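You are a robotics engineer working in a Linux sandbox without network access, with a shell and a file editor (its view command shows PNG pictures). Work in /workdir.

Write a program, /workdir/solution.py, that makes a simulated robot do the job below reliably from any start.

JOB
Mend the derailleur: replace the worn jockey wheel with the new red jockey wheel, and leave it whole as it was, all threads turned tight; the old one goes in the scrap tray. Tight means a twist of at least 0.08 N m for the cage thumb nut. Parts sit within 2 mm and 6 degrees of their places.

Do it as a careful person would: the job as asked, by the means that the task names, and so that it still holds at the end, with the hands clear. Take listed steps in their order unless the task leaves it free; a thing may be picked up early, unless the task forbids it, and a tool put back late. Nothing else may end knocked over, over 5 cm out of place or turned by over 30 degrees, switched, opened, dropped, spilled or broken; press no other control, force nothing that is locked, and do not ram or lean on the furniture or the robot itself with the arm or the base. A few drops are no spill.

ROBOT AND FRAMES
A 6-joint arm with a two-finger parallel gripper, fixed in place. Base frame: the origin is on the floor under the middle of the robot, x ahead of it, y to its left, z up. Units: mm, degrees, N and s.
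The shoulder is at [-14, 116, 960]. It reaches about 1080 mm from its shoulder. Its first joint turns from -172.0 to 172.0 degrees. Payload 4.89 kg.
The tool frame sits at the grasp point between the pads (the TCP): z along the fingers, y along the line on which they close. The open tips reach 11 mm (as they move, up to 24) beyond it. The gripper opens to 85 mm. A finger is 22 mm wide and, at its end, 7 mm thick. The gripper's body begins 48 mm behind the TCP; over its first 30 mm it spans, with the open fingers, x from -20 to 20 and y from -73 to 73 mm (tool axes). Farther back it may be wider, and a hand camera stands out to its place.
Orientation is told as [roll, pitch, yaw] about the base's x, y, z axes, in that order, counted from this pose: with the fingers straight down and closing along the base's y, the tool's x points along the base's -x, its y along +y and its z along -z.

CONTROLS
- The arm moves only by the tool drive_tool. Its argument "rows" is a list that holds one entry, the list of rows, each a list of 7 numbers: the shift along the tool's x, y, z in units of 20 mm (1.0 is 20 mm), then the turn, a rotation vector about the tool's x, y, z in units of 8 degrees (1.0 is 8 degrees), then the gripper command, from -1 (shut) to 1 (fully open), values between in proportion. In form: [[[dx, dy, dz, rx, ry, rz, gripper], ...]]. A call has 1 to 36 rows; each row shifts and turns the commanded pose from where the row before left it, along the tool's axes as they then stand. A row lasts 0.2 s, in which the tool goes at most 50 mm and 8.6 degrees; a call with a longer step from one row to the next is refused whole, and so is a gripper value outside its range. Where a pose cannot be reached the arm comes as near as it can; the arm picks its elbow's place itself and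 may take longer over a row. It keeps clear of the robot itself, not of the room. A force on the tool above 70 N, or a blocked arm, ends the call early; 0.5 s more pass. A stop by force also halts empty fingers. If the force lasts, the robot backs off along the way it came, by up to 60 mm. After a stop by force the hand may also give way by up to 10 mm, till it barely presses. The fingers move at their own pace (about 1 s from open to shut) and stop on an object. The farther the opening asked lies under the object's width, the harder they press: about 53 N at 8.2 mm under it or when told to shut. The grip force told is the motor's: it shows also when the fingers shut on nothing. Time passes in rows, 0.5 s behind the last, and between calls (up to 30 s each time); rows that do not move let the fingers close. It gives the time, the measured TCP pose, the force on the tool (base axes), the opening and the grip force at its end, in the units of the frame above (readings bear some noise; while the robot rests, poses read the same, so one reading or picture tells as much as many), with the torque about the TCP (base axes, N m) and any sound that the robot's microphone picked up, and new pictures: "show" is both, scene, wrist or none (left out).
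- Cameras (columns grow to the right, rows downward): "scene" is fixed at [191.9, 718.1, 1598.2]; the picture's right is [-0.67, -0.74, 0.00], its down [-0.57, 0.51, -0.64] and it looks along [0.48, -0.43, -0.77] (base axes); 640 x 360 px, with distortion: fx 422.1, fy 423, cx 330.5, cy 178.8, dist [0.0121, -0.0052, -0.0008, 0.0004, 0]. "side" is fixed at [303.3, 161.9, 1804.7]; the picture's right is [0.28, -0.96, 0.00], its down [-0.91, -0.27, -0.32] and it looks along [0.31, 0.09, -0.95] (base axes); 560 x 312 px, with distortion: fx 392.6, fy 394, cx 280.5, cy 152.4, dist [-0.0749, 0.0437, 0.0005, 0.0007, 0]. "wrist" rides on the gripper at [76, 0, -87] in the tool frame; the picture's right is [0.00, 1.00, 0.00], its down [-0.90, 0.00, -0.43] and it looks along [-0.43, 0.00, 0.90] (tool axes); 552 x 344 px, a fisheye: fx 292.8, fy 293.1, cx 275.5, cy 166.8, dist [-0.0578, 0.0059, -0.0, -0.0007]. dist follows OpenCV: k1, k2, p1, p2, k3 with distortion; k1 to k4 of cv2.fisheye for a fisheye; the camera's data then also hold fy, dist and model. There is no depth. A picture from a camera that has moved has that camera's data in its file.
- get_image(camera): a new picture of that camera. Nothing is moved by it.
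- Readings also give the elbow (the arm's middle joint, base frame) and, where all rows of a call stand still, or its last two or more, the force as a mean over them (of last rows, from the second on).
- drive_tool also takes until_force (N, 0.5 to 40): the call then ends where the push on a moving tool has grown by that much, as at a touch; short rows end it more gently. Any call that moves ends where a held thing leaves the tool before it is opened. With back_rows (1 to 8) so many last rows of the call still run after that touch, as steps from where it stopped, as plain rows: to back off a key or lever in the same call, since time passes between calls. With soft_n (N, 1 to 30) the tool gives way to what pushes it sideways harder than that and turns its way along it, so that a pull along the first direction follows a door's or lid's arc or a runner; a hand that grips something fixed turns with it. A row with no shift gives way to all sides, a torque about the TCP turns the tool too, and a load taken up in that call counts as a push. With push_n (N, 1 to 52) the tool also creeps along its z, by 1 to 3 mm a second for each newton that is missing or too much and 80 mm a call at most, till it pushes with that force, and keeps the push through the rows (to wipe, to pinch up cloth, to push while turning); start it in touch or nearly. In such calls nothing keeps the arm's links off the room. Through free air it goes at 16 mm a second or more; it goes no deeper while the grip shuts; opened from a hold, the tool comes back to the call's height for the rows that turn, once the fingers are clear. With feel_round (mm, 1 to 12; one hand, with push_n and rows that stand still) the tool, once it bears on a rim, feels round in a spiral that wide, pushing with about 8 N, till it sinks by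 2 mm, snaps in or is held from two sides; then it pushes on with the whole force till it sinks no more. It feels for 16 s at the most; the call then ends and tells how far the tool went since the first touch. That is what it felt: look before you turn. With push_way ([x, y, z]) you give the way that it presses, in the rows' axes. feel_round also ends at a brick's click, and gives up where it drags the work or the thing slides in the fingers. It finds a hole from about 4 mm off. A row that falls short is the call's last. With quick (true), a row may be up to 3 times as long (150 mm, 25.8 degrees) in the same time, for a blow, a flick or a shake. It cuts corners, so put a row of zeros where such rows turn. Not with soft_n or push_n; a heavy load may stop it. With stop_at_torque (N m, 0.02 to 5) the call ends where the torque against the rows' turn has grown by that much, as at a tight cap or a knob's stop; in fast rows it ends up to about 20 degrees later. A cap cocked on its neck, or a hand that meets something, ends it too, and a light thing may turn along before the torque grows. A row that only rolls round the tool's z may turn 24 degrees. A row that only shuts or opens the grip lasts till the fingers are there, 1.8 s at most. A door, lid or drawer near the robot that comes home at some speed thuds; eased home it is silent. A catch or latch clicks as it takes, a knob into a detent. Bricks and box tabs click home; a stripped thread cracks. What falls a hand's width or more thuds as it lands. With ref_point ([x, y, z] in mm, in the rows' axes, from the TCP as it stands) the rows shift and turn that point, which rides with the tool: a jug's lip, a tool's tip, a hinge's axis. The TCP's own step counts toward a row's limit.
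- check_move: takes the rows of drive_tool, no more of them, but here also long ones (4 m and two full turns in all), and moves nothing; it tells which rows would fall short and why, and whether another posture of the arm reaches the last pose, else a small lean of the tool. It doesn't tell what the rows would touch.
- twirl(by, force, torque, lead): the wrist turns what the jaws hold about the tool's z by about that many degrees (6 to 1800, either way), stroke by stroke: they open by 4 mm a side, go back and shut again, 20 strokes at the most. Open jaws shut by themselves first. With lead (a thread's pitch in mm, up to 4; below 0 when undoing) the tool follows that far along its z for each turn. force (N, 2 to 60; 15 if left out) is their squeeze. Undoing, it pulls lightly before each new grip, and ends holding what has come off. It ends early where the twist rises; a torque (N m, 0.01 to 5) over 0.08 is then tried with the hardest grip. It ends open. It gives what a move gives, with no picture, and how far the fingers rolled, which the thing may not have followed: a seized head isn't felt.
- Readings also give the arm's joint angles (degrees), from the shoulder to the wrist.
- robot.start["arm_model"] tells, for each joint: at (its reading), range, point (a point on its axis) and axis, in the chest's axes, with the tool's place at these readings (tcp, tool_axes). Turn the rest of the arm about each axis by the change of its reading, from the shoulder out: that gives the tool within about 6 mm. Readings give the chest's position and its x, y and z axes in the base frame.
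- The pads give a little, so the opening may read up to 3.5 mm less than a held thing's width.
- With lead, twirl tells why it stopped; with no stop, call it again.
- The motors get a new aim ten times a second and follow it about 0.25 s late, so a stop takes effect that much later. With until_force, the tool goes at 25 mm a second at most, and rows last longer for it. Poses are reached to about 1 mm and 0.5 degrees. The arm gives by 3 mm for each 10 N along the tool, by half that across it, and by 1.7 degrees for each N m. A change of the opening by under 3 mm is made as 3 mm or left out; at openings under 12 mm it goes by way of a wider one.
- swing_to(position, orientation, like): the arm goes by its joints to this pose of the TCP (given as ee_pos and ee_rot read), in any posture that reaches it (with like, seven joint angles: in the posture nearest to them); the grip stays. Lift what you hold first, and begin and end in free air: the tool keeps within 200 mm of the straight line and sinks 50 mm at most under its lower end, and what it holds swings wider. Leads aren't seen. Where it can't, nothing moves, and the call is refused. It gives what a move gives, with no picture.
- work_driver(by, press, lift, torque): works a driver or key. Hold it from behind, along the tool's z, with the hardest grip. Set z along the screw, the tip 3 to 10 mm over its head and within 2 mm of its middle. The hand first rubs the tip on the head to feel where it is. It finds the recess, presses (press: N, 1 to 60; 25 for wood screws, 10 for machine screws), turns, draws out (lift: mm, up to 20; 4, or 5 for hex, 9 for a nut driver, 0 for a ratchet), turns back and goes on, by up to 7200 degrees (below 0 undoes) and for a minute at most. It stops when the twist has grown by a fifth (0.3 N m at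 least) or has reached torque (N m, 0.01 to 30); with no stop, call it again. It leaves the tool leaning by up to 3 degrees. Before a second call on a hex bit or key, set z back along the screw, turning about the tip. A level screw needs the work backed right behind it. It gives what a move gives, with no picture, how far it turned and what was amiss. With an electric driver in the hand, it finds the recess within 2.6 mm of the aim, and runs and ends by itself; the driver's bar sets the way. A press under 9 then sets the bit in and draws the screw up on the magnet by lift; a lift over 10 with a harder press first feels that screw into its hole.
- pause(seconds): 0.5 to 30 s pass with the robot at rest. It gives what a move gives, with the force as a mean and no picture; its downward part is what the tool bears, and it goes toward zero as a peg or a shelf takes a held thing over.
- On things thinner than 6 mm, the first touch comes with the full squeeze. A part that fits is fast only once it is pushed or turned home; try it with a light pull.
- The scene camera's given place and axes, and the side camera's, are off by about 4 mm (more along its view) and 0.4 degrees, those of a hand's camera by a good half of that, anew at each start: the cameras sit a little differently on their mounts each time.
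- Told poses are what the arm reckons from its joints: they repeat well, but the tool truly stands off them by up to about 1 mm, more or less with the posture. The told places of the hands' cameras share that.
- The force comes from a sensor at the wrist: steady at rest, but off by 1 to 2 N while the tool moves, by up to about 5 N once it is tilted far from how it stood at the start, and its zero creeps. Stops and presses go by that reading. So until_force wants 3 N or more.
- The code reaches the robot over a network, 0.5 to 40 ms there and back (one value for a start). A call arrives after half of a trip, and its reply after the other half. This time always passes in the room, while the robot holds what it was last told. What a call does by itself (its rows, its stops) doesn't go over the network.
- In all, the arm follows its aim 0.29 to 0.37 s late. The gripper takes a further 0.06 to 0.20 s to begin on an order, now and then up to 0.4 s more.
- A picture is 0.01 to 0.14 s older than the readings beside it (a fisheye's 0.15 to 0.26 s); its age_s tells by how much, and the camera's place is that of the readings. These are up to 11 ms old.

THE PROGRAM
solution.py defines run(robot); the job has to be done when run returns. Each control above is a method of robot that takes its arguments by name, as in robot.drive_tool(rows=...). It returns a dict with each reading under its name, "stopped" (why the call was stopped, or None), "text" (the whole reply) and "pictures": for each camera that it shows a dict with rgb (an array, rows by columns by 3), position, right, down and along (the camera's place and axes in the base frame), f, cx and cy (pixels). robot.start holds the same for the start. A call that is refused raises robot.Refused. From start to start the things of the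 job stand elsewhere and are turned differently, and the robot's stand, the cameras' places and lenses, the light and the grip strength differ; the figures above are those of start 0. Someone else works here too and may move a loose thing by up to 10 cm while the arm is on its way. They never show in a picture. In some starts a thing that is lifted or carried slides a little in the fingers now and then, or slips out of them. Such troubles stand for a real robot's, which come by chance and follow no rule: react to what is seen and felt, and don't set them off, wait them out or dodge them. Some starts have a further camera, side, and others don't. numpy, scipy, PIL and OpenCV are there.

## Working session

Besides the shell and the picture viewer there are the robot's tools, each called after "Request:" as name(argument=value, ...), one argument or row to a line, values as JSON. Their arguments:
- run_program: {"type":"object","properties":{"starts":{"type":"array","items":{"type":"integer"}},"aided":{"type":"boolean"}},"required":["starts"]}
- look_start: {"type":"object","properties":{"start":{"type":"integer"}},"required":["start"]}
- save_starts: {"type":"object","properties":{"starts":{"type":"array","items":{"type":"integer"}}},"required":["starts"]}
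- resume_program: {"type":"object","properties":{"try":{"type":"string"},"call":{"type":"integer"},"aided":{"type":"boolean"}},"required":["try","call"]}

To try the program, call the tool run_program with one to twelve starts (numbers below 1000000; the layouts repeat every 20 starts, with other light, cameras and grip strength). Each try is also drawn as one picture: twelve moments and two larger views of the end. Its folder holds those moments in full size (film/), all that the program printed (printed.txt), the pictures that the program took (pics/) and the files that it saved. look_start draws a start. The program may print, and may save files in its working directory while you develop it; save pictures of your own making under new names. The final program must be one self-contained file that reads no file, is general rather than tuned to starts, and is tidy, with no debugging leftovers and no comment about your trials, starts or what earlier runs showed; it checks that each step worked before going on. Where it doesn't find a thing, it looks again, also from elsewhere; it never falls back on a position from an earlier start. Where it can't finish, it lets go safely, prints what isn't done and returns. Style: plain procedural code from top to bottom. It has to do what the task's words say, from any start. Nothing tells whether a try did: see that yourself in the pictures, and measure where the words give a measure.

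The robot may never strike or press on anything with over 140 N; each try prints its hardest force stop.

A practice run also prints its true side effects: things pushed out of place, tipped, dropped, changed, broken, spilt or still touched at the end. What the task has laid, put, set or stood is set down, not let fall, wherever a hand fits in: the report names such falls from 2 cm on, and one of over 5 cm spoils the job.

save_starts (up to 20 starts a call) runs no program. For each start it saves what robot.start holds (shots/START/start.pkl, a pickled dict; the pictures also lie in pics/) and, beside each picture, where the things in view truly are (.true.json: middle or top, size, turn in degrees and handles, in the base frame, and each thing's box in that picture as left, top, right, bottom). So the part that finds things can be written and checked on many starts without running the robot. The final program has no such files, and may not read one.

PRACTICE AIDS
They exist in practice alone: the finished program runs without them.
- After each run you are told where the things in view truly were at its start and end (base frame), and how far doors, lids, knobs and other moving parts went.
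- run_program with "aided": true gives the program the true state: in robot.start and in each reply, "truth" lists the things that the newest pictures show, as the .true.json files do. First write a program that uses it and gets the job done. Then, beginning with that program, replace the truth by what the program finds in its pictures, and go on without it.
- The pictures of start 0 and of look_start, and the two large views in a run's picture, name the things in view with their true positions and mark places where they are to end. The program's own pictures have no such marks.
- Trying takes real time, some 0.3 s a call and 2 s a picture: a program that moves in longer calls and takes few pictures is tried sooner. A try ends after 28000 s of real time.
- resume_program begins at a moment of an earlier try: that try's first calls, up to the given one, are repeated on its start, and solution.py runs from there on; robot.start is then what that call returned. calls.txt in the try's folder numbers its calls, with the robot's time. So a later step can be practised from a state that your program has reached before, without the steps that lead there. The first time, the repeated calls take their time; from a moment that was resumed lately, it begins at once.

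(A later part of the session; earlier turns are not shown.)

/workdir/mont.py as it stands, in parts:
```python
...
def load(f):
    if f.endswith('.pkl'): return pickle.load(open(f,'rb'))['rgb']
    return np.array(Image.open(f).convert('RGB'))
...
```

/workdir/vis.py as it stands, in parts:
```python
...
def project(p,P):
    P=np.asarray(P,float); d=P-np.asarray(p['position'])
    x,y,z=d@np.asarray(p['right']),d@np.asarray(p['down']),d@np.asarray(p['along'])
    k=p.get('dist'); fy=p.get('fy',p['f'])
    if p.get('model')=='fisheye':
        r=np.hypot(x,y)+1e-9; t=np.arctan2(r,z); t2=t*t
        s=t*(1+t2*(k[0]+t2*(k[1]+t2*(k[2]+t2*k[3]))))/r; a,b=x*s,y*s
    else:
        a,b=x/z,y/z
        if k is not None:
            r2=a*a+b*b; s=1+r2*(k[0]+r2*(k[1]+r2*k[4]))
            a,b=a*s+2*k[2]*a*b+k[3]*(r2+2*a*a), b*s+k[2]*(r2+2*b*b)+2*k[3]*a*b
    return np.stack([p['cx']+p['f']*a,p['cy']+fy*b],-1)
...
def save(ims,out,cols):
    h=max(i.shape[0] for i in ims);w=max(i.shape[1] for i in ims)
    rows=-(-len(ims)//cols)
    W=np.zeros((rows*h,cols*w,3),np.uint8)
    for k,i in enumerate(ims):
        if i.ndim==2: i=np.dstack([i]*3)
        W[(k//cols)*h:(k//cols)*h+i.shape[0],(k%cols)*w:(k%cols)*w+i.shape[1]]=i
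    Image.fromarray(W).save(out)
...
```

View /workdir/v/m1.png

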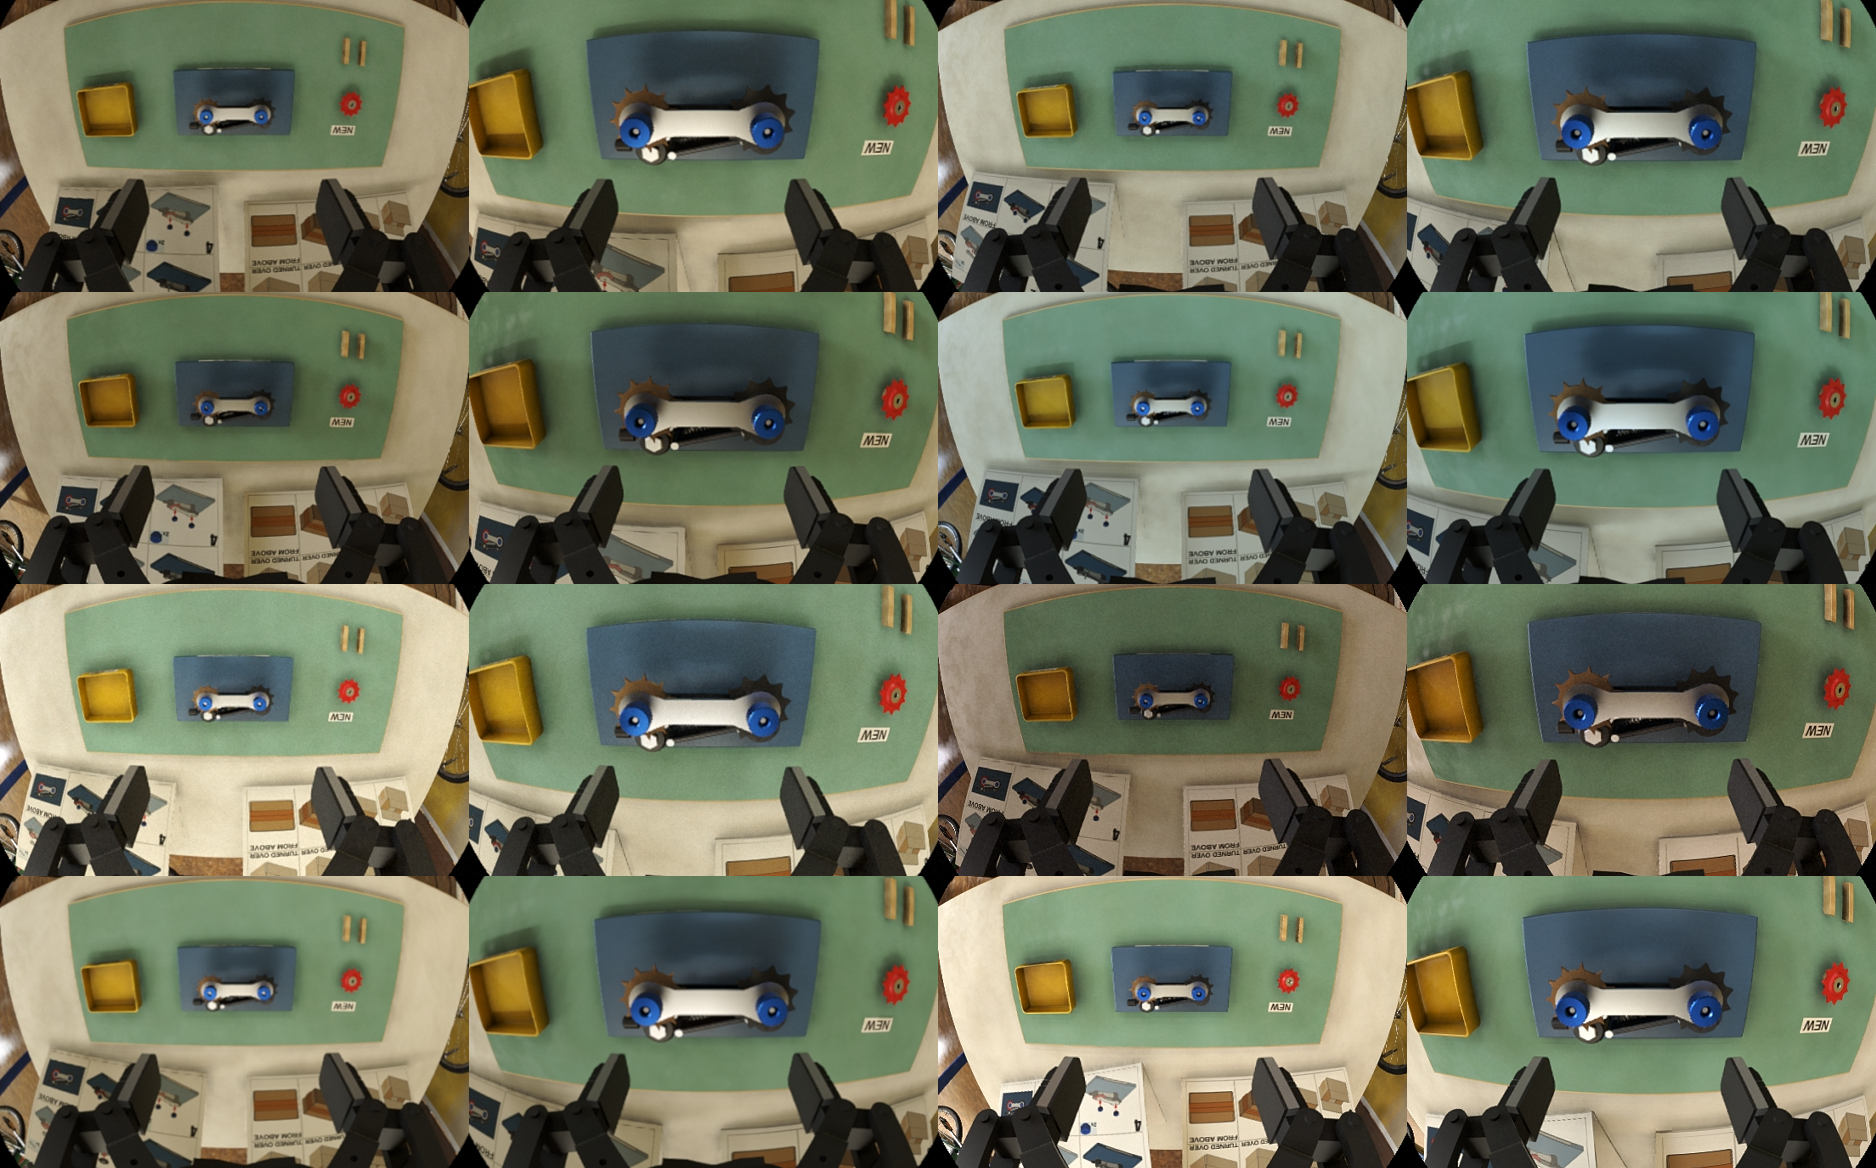

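```bash
cd /workdir
cat > p2_vision.py <<'E'


# ---------------------------------------------------------------- pictures

def green_mask(img):
    r, g, b = cv2.split(cv2.GaussianBlur(img, (0, 0), 1.0))
    return (g > 1.08 * r + 2) & (g > 1.08 * b + 2)


def prepare(raw):
    """A picture with its colours balanced on the green board."""
    img = np.asarray(raw["rgb"], np.float32)
    green = green_mask(img)
    if green.mean() > 0.02:
        state["gain"] = BOARD_COLOUR / np.median(img[green], axis=0)
    axes = np.array([raw["right"], raw["down"], raw["along"]], float)
    return dict(raw, img=(img * state["gain"]).astype(np.float32), axes=axes,
                position=np.array(raw["position"], float))


def project(pic, points):
    """Pixels of points in the base frame; the wrist camera's mount is corrected."""
    local = (points - pic["position"]) @ pic["axes"].T
    if pic.get("on_wrist"):
        mount = state["mount"]
        local = (local - mount[:3]) @ Rotation.from_rotvec(mount[3:], degrees=True).as_matrix()
    x, y, z = np.moveaxis(local, -1, 0)
    k = pic.get("dist", np.zeros(5))
    if pic.get("model") == "fisheye":
        r = np.hypot(x, y) + 1e-9
        t = np.arctan2(r, z)
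        scale = t * np.polyval([k[3], k[2], k[1], k[0], 1], t * t) / r
    else:
        z = np.maximum(z, 1.0)
        scale = np.polyval([k[1], k[0], 1], np.minimum((x * x + y * y) / (z * z), 1.0)) / z
    return np.stack([pic["cx"] + pic["f"] * x * scale, pic["cy"] + pic.get("fy", pic["f"]) * y * scale], -1)


def sample(img, pixels):
    pixels = pixels.astype(np.float32)
    return cv2.remap(img, pixels[..., 0], pixels[..., 1], cv2.INTER_LINEAR, borderMode=cv2.BORDER_CONSTANT)


def level_grid(centre, half, step):
    """Points of a level square round centre: rows along x, columns along y."""
    ticks = np.arange(-round(half / step), round(half / step) + 1) * step
    x, y = np.meshgrid(ticks, ticks, indexing="ij")
    return centre + np.stack([x, y, 0 * x], -1)


def tint(pic, kind):
    """The picture in the colour that sets a kind of thing off (all colours for a dull thing)."""
    weights = TINTS.get(kind)
    if weights is None:
        return np.sqrt(pic["img"]) * 10
    return (pic["img"] @ np.float32(weights))[..., None]


def contrast(change):
    """Edge strength from the colour's change outwards; a tinted thing fades outwards."""
    return -change[..., 0] if change.shape[-1] == 1 else np.linalg.norm(change, axis=-1)


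# ---------------------------------------------------------------- outlines in pictures

def outline_seen(kind, centre, turn, pic):
    """A thing's outline as a camera sees it: points and outward normals in its own frame."""
    xy, normal, top, bottom = np.split(SHAPES[kind], [2, 4, 5], axis=1)
    eye = (pic["position"] - centre) @ turn
    wall_shows = ((eye[:2] - xy) * normal).sum(1, keepdims=True) > 0
    return np.c_[xy, np.where(wall_shows, bottom, top)], np.c_[normal, 0 * top]


def find_edges(pic, kind, centre, turn, reach):
    """For each outline point, the picture's best edge within reach (pixels) across the outline."""
    points, normals = outline_seen(kind, centre, turn, pic)
    pixels = project(pic, centre + points @ turn.T)
    along = project(pic, centre + (points + 0.3 * np.cross(UP, normals)) @ turn.T) - pixels
    out = project(pic, centre + (points + 0.3 * normals) @ turn.T) - pixels
    across = along[:, ::-1] * [1, -1] / (np.linalg.norm(along, axis=1, keepdims=True) + 1e-9)
    across *= np.where((across * out).sum(1, keepdims=True) < 0, -1, 1)
    offsets = np.arange(-reach - 0.8, reach + 0.81, 0.1)
    img = cv2.GaussianBlur(tint(pic, kind), (0, 0), 0.6)
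    profile = np.atleast_3d(sample(img, pixels[:, None] + offsets[:, None] * across[:, None]))
    strength = contrast(profile[:, 16:] - profile[:, :-16])
    offsets = offsets[8:-8]
    best = np.argmax(strength * (1 - 0.25 * (offsets / reach) ** 2), axis=1)
    inside = np.all((pixels > 4) & (pixels < np.array(img.shape[1::-1]) - 5), axis=1)
    found = inside & (strength[np.arange(len(best)), best] > EDGE_MIN) & (np.abs(offsets[best]) < reach - 0.15)
    return points[found], (pixels + offsets[best, None] * across)[found], across[found]


def edge_errors(pic, centre, turn, edges):
    points, pixels, across = edges
    return ((project(pic, centre + points @ turn.T) - pixels) * across).sum(1)


def fit_edges(kind, pics, poses_of, spread, reaches):
    """Fit the parameters of poses_of to the edges in the pictures.

    spread tells how far each parameter may be off zero. Gives the parameters
    and the share of the outline that lies on an edge.
    """
    values = np.zeros(len(spread))
    for reach in reaches:
        edges = [[find_edges(pic, kind, *pose, reach) for pic in pics] for pose in poses_of(values)]

        def errors(trial):
            return np.concatenate([edge_errors(pic, *pose, seen) for pose, row in zip(poses_of(trial), edges)
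                                   for pic, seen in zip(pics, row)])

        for _ in range(3):
            weight = 1 / np.sqrt(1 + (errors(values) / (0.25 * reach)) ** 2)
            values = least_squares(lambda v: np.r_[errors(v) * weight, v / spread], values, x_scale=spread).x
    total = len(SHAPES[kind]) * len(pics) * len(edges)
    return values, float((np.abs(errors(values)) < 0.9).sum() / total)


def refine(kind, pics, centre, turn, spread, reaches=(4, 3, 2, 2)):
    """A thing's pose from a rough one; spread is in mm and degrees along and about its own axes."""
    def poses_of(v):
        return [(centre + turn @ v[:3], turn @ Rotation.from_rotvec(v[3:], degrees=True).as_matrix())]

    values, support = fit_edges(kind, pics, poses_of, np.array(spread, float), reaches)
    return (*poses_of(values)[0], support)
E
cat > p1_head.py <<'E'
import cv2
import numpy as np
from scipy.optimize import least_squares
from scipy.spatial.transform import Rotation
UP = np.array([0.0, 0.0, 1.0])
BOARD_COLOUR = np.array([115.0, 155.0, 115.0])
TINTS = {"nut": (-0.7, -0.3, 1.0), "new wheel": (1.0, -1.0, 0.0), "tray": (0.7, 0.3, -1.0), "rests": (1.0, -0.6, -0.4)}
EDGE_MIN = 6
def prism(corners, top, bottom, pitch):
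    """Outline points of an upright prism, with normals: corners run with the solid on their left."""
    ring = np.vstack([corners, corners[0]])
    length = np.r_[0, np.cumsum(np.linalg.norm(np.diff(ring, axis=0), axis=1))]
    marks = (np.arange(round(length[-1] / pitch)) + 0.5) * length[-1] / round(length[-1] / pitch)
    at = [np.c_[np.interp(marks + d, length, ring[:, 0]), np.interp(marks + d, length, ring[:, 1])] for d in (0, -0.3, 0.3)]
    along = (at[2] - at[1]) / np.linalg.norm(at[2] - at[1], axis=1, keepdims=True)
    return np.c_[at[0], along[:, 1], -along[:, 0], np.full(len(marks), top), np.full(len(marks), bottom)]
def polar(radius, degrees):
    return np.c_[radius * np.cos(np.radians(degrees)), radius * np.sin(np.radians(degrees))]
CIRCLE=np.arange(0,360,5)
SHAPES={"nut":prism(polar(9.5,CIRCLE),6.4,-1.5,1.2)}
state={"gain":np.ones(3),"mount":np.zeros(6)}
def yawed(d): return Rotation.from_euler("z",d,degrees=True).as_matrix()
E
cat > tv.py <<'E'
import glob,pickle,sys
exec(open('p1_head.py').read()); exec(open('p2_vision.py').read())
import vis
def LD(s,n,run='009'):
    f=glob.glob(f'runs/{run}_start{s}/snap_{n:03d}_*.pkl')
    if not f: return None
    p=prepare(pickle.load(open(f[0],'rb'))); p['on_wrist']=True; p['name']=f[0].split('snap_')[1][:-4]; return p
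def tr(p,name): return [np.array(t['centre']) for t in p['truth'] if name in t['name'] and 'centre' in t]
def orth(p,c,half,step): return np.clip(sample(p['img'],project(p,level_grid(np.array(c,float),half,step))),0,255).astype(np.uint8)
def draw(p,kind,c,T,half=32,sc=5,img=None):
    uv0=project(p,np.array(c,float)); o=np.round(uv0).astype(int)-half
    M=np.float32([[sc,0,-o[0]*sc],[0,sc,-o[1]*sc]])
    im=np.clip(cv2.warpAffine(p['img'] if img is None else img,M,(2*half*sc,2*half*sc),flags=cv2.INTER_CUBIC),0,255).astype(np.uint8)
    pts,_=outline_seen(kind,c,T,p)
    for u in (project(p,c+pts@T.T)-o)*sc: cv2.circle(im,tuple(np.round(u).astype(int)),1,(255,0,255),-1)
    return im
def calib(s,ns=(2,3,4,5)):
    pics=[LD(s,n) for n in ns]; C=tr(pics[0],'plate')[0].copy(); C[2]=824
    def poses(v):
        state['mount']=v[4:]
        T=yawed(v[3]); return [(C+v[:3]+T@[0,y,0],T) for y in(-37,37)]
    v,sup=fit_edges('nut',pics,poses,np.array([10,10,.01,5,3,3,3,.3,.3,.3]),(10,8,5,3,2,2))
    return pics,poses(v),v,sup
E
python3 - <<'E'
exec(open('tv.py').read())
np.set_printoptions(precision=2,suppress=True,linewidth=150)
ims=[]
for s in (1,2,3,4,5,6,10,15):
    pics,poses,v,sup=calib(s); print(s,v,round(sup,2))
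    if s in(1,4,6):
        ims+=[draw(p,'nut',*q,half=28,sc=4) for p in pics for q in poses]
vis.save(ims,'v/o1.png',8)
E
```

```text
1 [-0.26  0.27  0.    0.09 -0.17  0.39  4.94 -0.29 -0.03  0.02] 0.68
2 [-0.04 -0.18 -0.    0.06 -1.21  1.67  0.3   0.14  0.08 -0.06] 0.79
3 [ 0.22 -0.28 -0.   -0.26 -1.48  3.4   0.01  0.05  0.01 -0.12] 0.8
4 [-0.11  0.34  0.    0.02  1.52  1.68  1.45  0.04  0.12 -0.09] 0.77
5 [ 0.8  -0.66  0.   -0.36  0.31 -0.41  1.23  0.05  0.25 -0.02] 0.8
6 [-0.45  0.73  0.   -0.16 -3.16  2.99  4.72  0.22  0.1   0.19] 0.81
10 [ 0.04 -0.12 -0.    0.12 -4.12  0.96 -2.23 -0.02 -0.16  0.04] 0.72
15 [-0.41  0.5   0.   -0.15  0.98  0.69  5.7   0.13 -0.05  0.03] 0.77
```

View /workdir/v/o1.png

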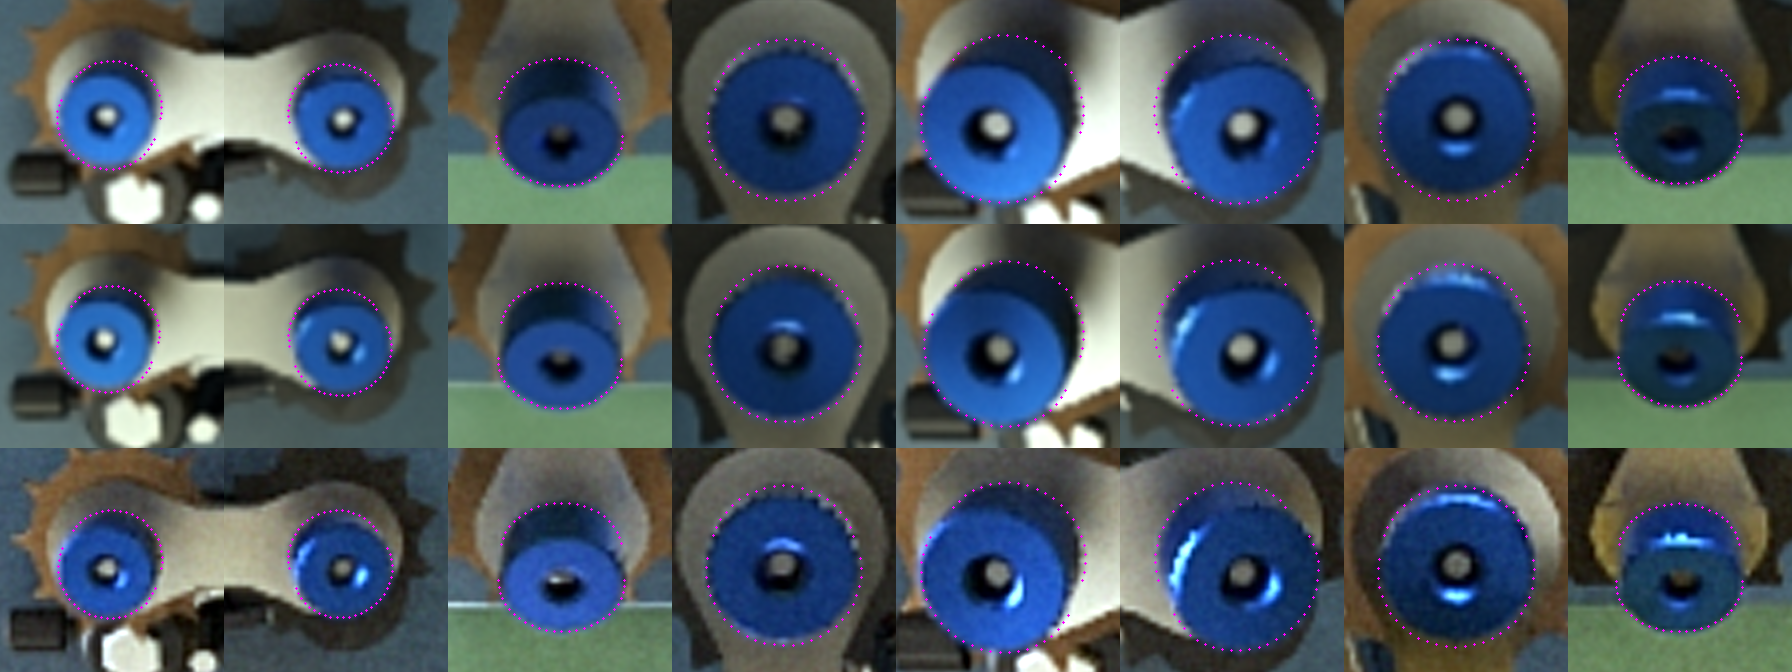

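```bash
cd /workdir && ls && cat p1_head.py && cat p2_vision.py
```

```text
aided1.py
base.py
mont.py
p1_head.py
p2_vision.py
pics
runs
shots
solution.py
start0
tv.py
v
vis.py
import cv2
import numpy as np
from scipy.optimize import least_squares
from scipy.spatial.transform import Rotation
UP = np.array([0.0, 0.0, 1.0])
BOARD_COLOUR = np.array([115.0, 155.0, 115.0])
TINTS = {"nut": (-0.7, -0.3, 1.0), "new wheel": (1.0, -1.0, 0.0), "tray": (0.7, 0.3, -1.0), "rests": (1.0, -0.6, -0.4)}
EDGE_MIN = 6
def prism(corners, top, bottom, pitch):
    """Outline points of an upright prism, with normals: corners run with the solid on their left."""
    ring = np.vstack([corners, corners[0]])
    length = np.r_[0, np.cumsum(np.linalg.norm(np.diff(ring, axis=0), axis=1))]
    marks = (np.arange(round(length[-1] / pitch)) + 0.5) * length[-1] / round(length[-1] / pitch)
    at = [np.c_[np.interp(marks + d, length, ring[:, 0]), np.interp(marks + d, length, ring[:, 1])] for d in (0, -0.3, 0.3)]
    along = (at[2] - at[1]) / np.linalg.norm(at[2] - at[1], axis=1, keepdims=True)
    return np.c_[at[0], along[:, 1], -along[:, 0], np.full(len(marks), top), np.full(len(marks), bottom)]
def polar(radius, degrees):
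    return np.c_[radius * np.cos(np.radians(degrees)), radius * np.sin(np.radians(degrees))]
CIRCLE=np.arange(0,360,5)
SHAPES={"nut":prism(polar(9.5,CIRCLE),6.4,-1.5,1.2)}
state={"gain":np.ones(3),"mount":np.zeros(6)}
def yawed(d): return Rotation.from_euler("z",d,degrees=True).as_matrix()


# ---------------------------------------------------------------- pictures

def green_mask(img):
    r, g, b = cv2.split(cv2.GaussianBlur(img, (0, 0), 1.0))
    return (g > 1.08 * r + 2) & (g > 1.08 * b + 2)


def prepare(raw):
    """A picture with its colours balanced on the green board."""
    img = np.asarray(raw["rgb"], np.float32)
    green = green_mask(img)
    if green.mean() > 0.02:
        state["gain"] = BOARD_COLOUR / np.median(img[green], axis=0)
    axes = np.array([raw["right"], raw["down"], raw["along"]], float)
    return dict(raw, img=(img * state["gain"]).astype(np.float32), axes=axes,
                position=np.array(raw["position"], float))


def project(pic, points):
    """Pixels of points in the base frame; the wrist camera's mount is corrected."""
    local = (points - pic["position"]) @ pic["axes"].T
    if pic.get("on_wrist"):
        mount = state["mount"]
        local = (local - mount[:3]) @ Rotation.from_rotvec(mount[3:], degrees=True).as_matrix()
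    x, y, z = np.moveaxis(local, -1, 0)
    k = pic.get("dist", np.zeros(5))
    if pic.get("model") == "fisheye":
        r = np.hypot(x, y) + 1e-9
        t = np.arctan2(r, z)
        scale = t * np.polyval([k[3], k[2], k[1], k[0], 1], t * t) / r
    else:
        z = np.maximum(z, 1.0)
        scale = np.polyval([k[1], k[0], 1], np.minimum((x * x + y * y) / (z * z), 1.0)) / z
    return np.stack([pic["cx"] + pic["f"] * x * scale, pic["cy"] + pic.get("fy", pic["f"]) * y * scale], -1)


def sample(img, pixels):
    pixels = pixels.astype(np.float32)
    return cv2.remap(img, pixels[..., 0], pixels[..., 1], cv2.INTER_LINEAR, borderMode=cv2.BORDER_CONSTANT)


def level_grid(centre, half, step):
    """Points of a level square round centre: rows along x, columns along y."""
    ticks = np.arange(-round(half / step), round(half / step) + 1) * step
    x, y = np.meshgrid(ticks, ticks, indexing="ij")
    return centre + np.stack([x, y, 0 * x], -1)


def tint(pic, kind):
    """The picture in the colour that sets a kind of thing off (all colours for a dull thing)."""
    weights = TINTS.get(kind)
    if weights is None:
        return np.sqrt(pic["img"]) * 10
    return (pic["img"] @ np.float32(weights))[..., None]


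def contrast(change):
    """Edge strength from the colour's change outwards; a tinted thing fades outwards."""
    return -change[..., 0] if change.shape[-1] == 1 else np.linalg.norm(change, axis=-1)


# ---------------------------------------------------------------- outlines in pictures

def outline_seen(kind, centre, turn, pic):
    """A thing's outline as a camera sees it: points and outward normals in its own frame."""
    xy, normal, top, bottom = np.split(SHAPES[kind], [2, 4, 5], axis=1)
    eye = (pic["position"] - centre) @ turn
    wall_shows = ((eye[:2] - xy) * normal).sum(1, keepdims=True) > 0
    return np.c_[xy, np.where(wall_shows, bottom, top)], np.c_[normal, 0 * top]


def find_edges(pic, kind, centre, turn, reach):
    """For each outline point, the picture's best edge within reach (pixels) across the outline."""
    points, normals = outline_seen(kind, centre, turn, pic)
    pixels = project(pic, centre + points @ turn.T)
    along = project(pic, centre + (points + 0.3 * np.cross(UP, normals)) @ turn.T) - pixels
    out = project(pic, centre + (points + 0.3 * normals) @ turn.T) - pixels
    across = along[:, ::-1] * [1, -1] / (np.linalg.norm(along, axis=1, keepdims=True) + 1e-9)
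    across *= np.where((across * out).sum(1, keepdims=True) < 0, -1, 1)
    offsets = np.arange(-reach - 0.8, reach + 0.81, 0.1)
    img = cv2.GaussianBlur(tint(pic, kind), (0, 0), 0.6)
    profile = np.atleast_3d(sample(img, pixels[:, None] + offsets[:, None] * across[:, None]))
    strength = contrast(profile[:, 16:] - profile[:, :-16])
    offsets = offsets[8:-8]
    best = np.argmax(strength * (1 - 0.25 * (offsets / reach) ** 2), axis=1)
    inside = np.all((pixels > 4) & (pixels < np.array(img.shape[1::-1]) - 5), axis=1)
    found = inside & (strength[np.arange(len(best)), best] > EDGE_MIN) & (np.abs(offsets[best]) < reach - 0.15)
    return points[found], (pixels + offsets[best, None] * across)[found], across[found]


def edge_errors(pic, centre, turn, edges):
    points, pixels, across = edges
    return ((project(pic, centre + points @ turn.T) - pixels) * across).sum(1)


def fit_edges(kind, pics, poses_of, spread, reaches):
    """Fit the parameters of poses_of to the edges in the pictures.

    spread tells how far each parameter may be off zero. Gives the parameters
    and the share of the outline that lies on an edge.
    """
    values = np.zeros(len(spread))
    for reach in reaches:
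        edges = [[find_edges(pic, kind, *pose, reach) for pic in pics] for pose in poses_of(values)]

        def errors(trial):
            return np.concatenate([edge_errors(pic, *pose, seen) for pose, row in zip(poses_of(trial), edges)
                                   for pic, seen in zip(pics, row)])

        for _ in range(3):
            weight = 1 / np.sqrt(1 + (errors(values) / (0.25 * reach)) ** 2)
            values = least_squares(lambda v: np.r_[errors(v) * weight, v / spread], values, x_scale=spread).x
    total = len(SHAPES[kind]) * len(pics) * len(edges)
    return values, float((np.abs(errors(values)) < 0.9).sum() / total)


def refine(kind, pics, centre, turn, spread, reaches=(4, 3, 2, 2)):
    """A thing's pose from a rough one; spread is in mm and degrees along and about its own axes."""
    def poses_of(v):
        return [(centre + turn @ v[:3], turn @ Rotation.from_rotvec(v[3:], degrees=True).as_matrix())]

    values, support = fit_edges(kind, pics, poses_of, np.array(spread, float), reaches)
    return (*poses_of(values)[0], support)
```

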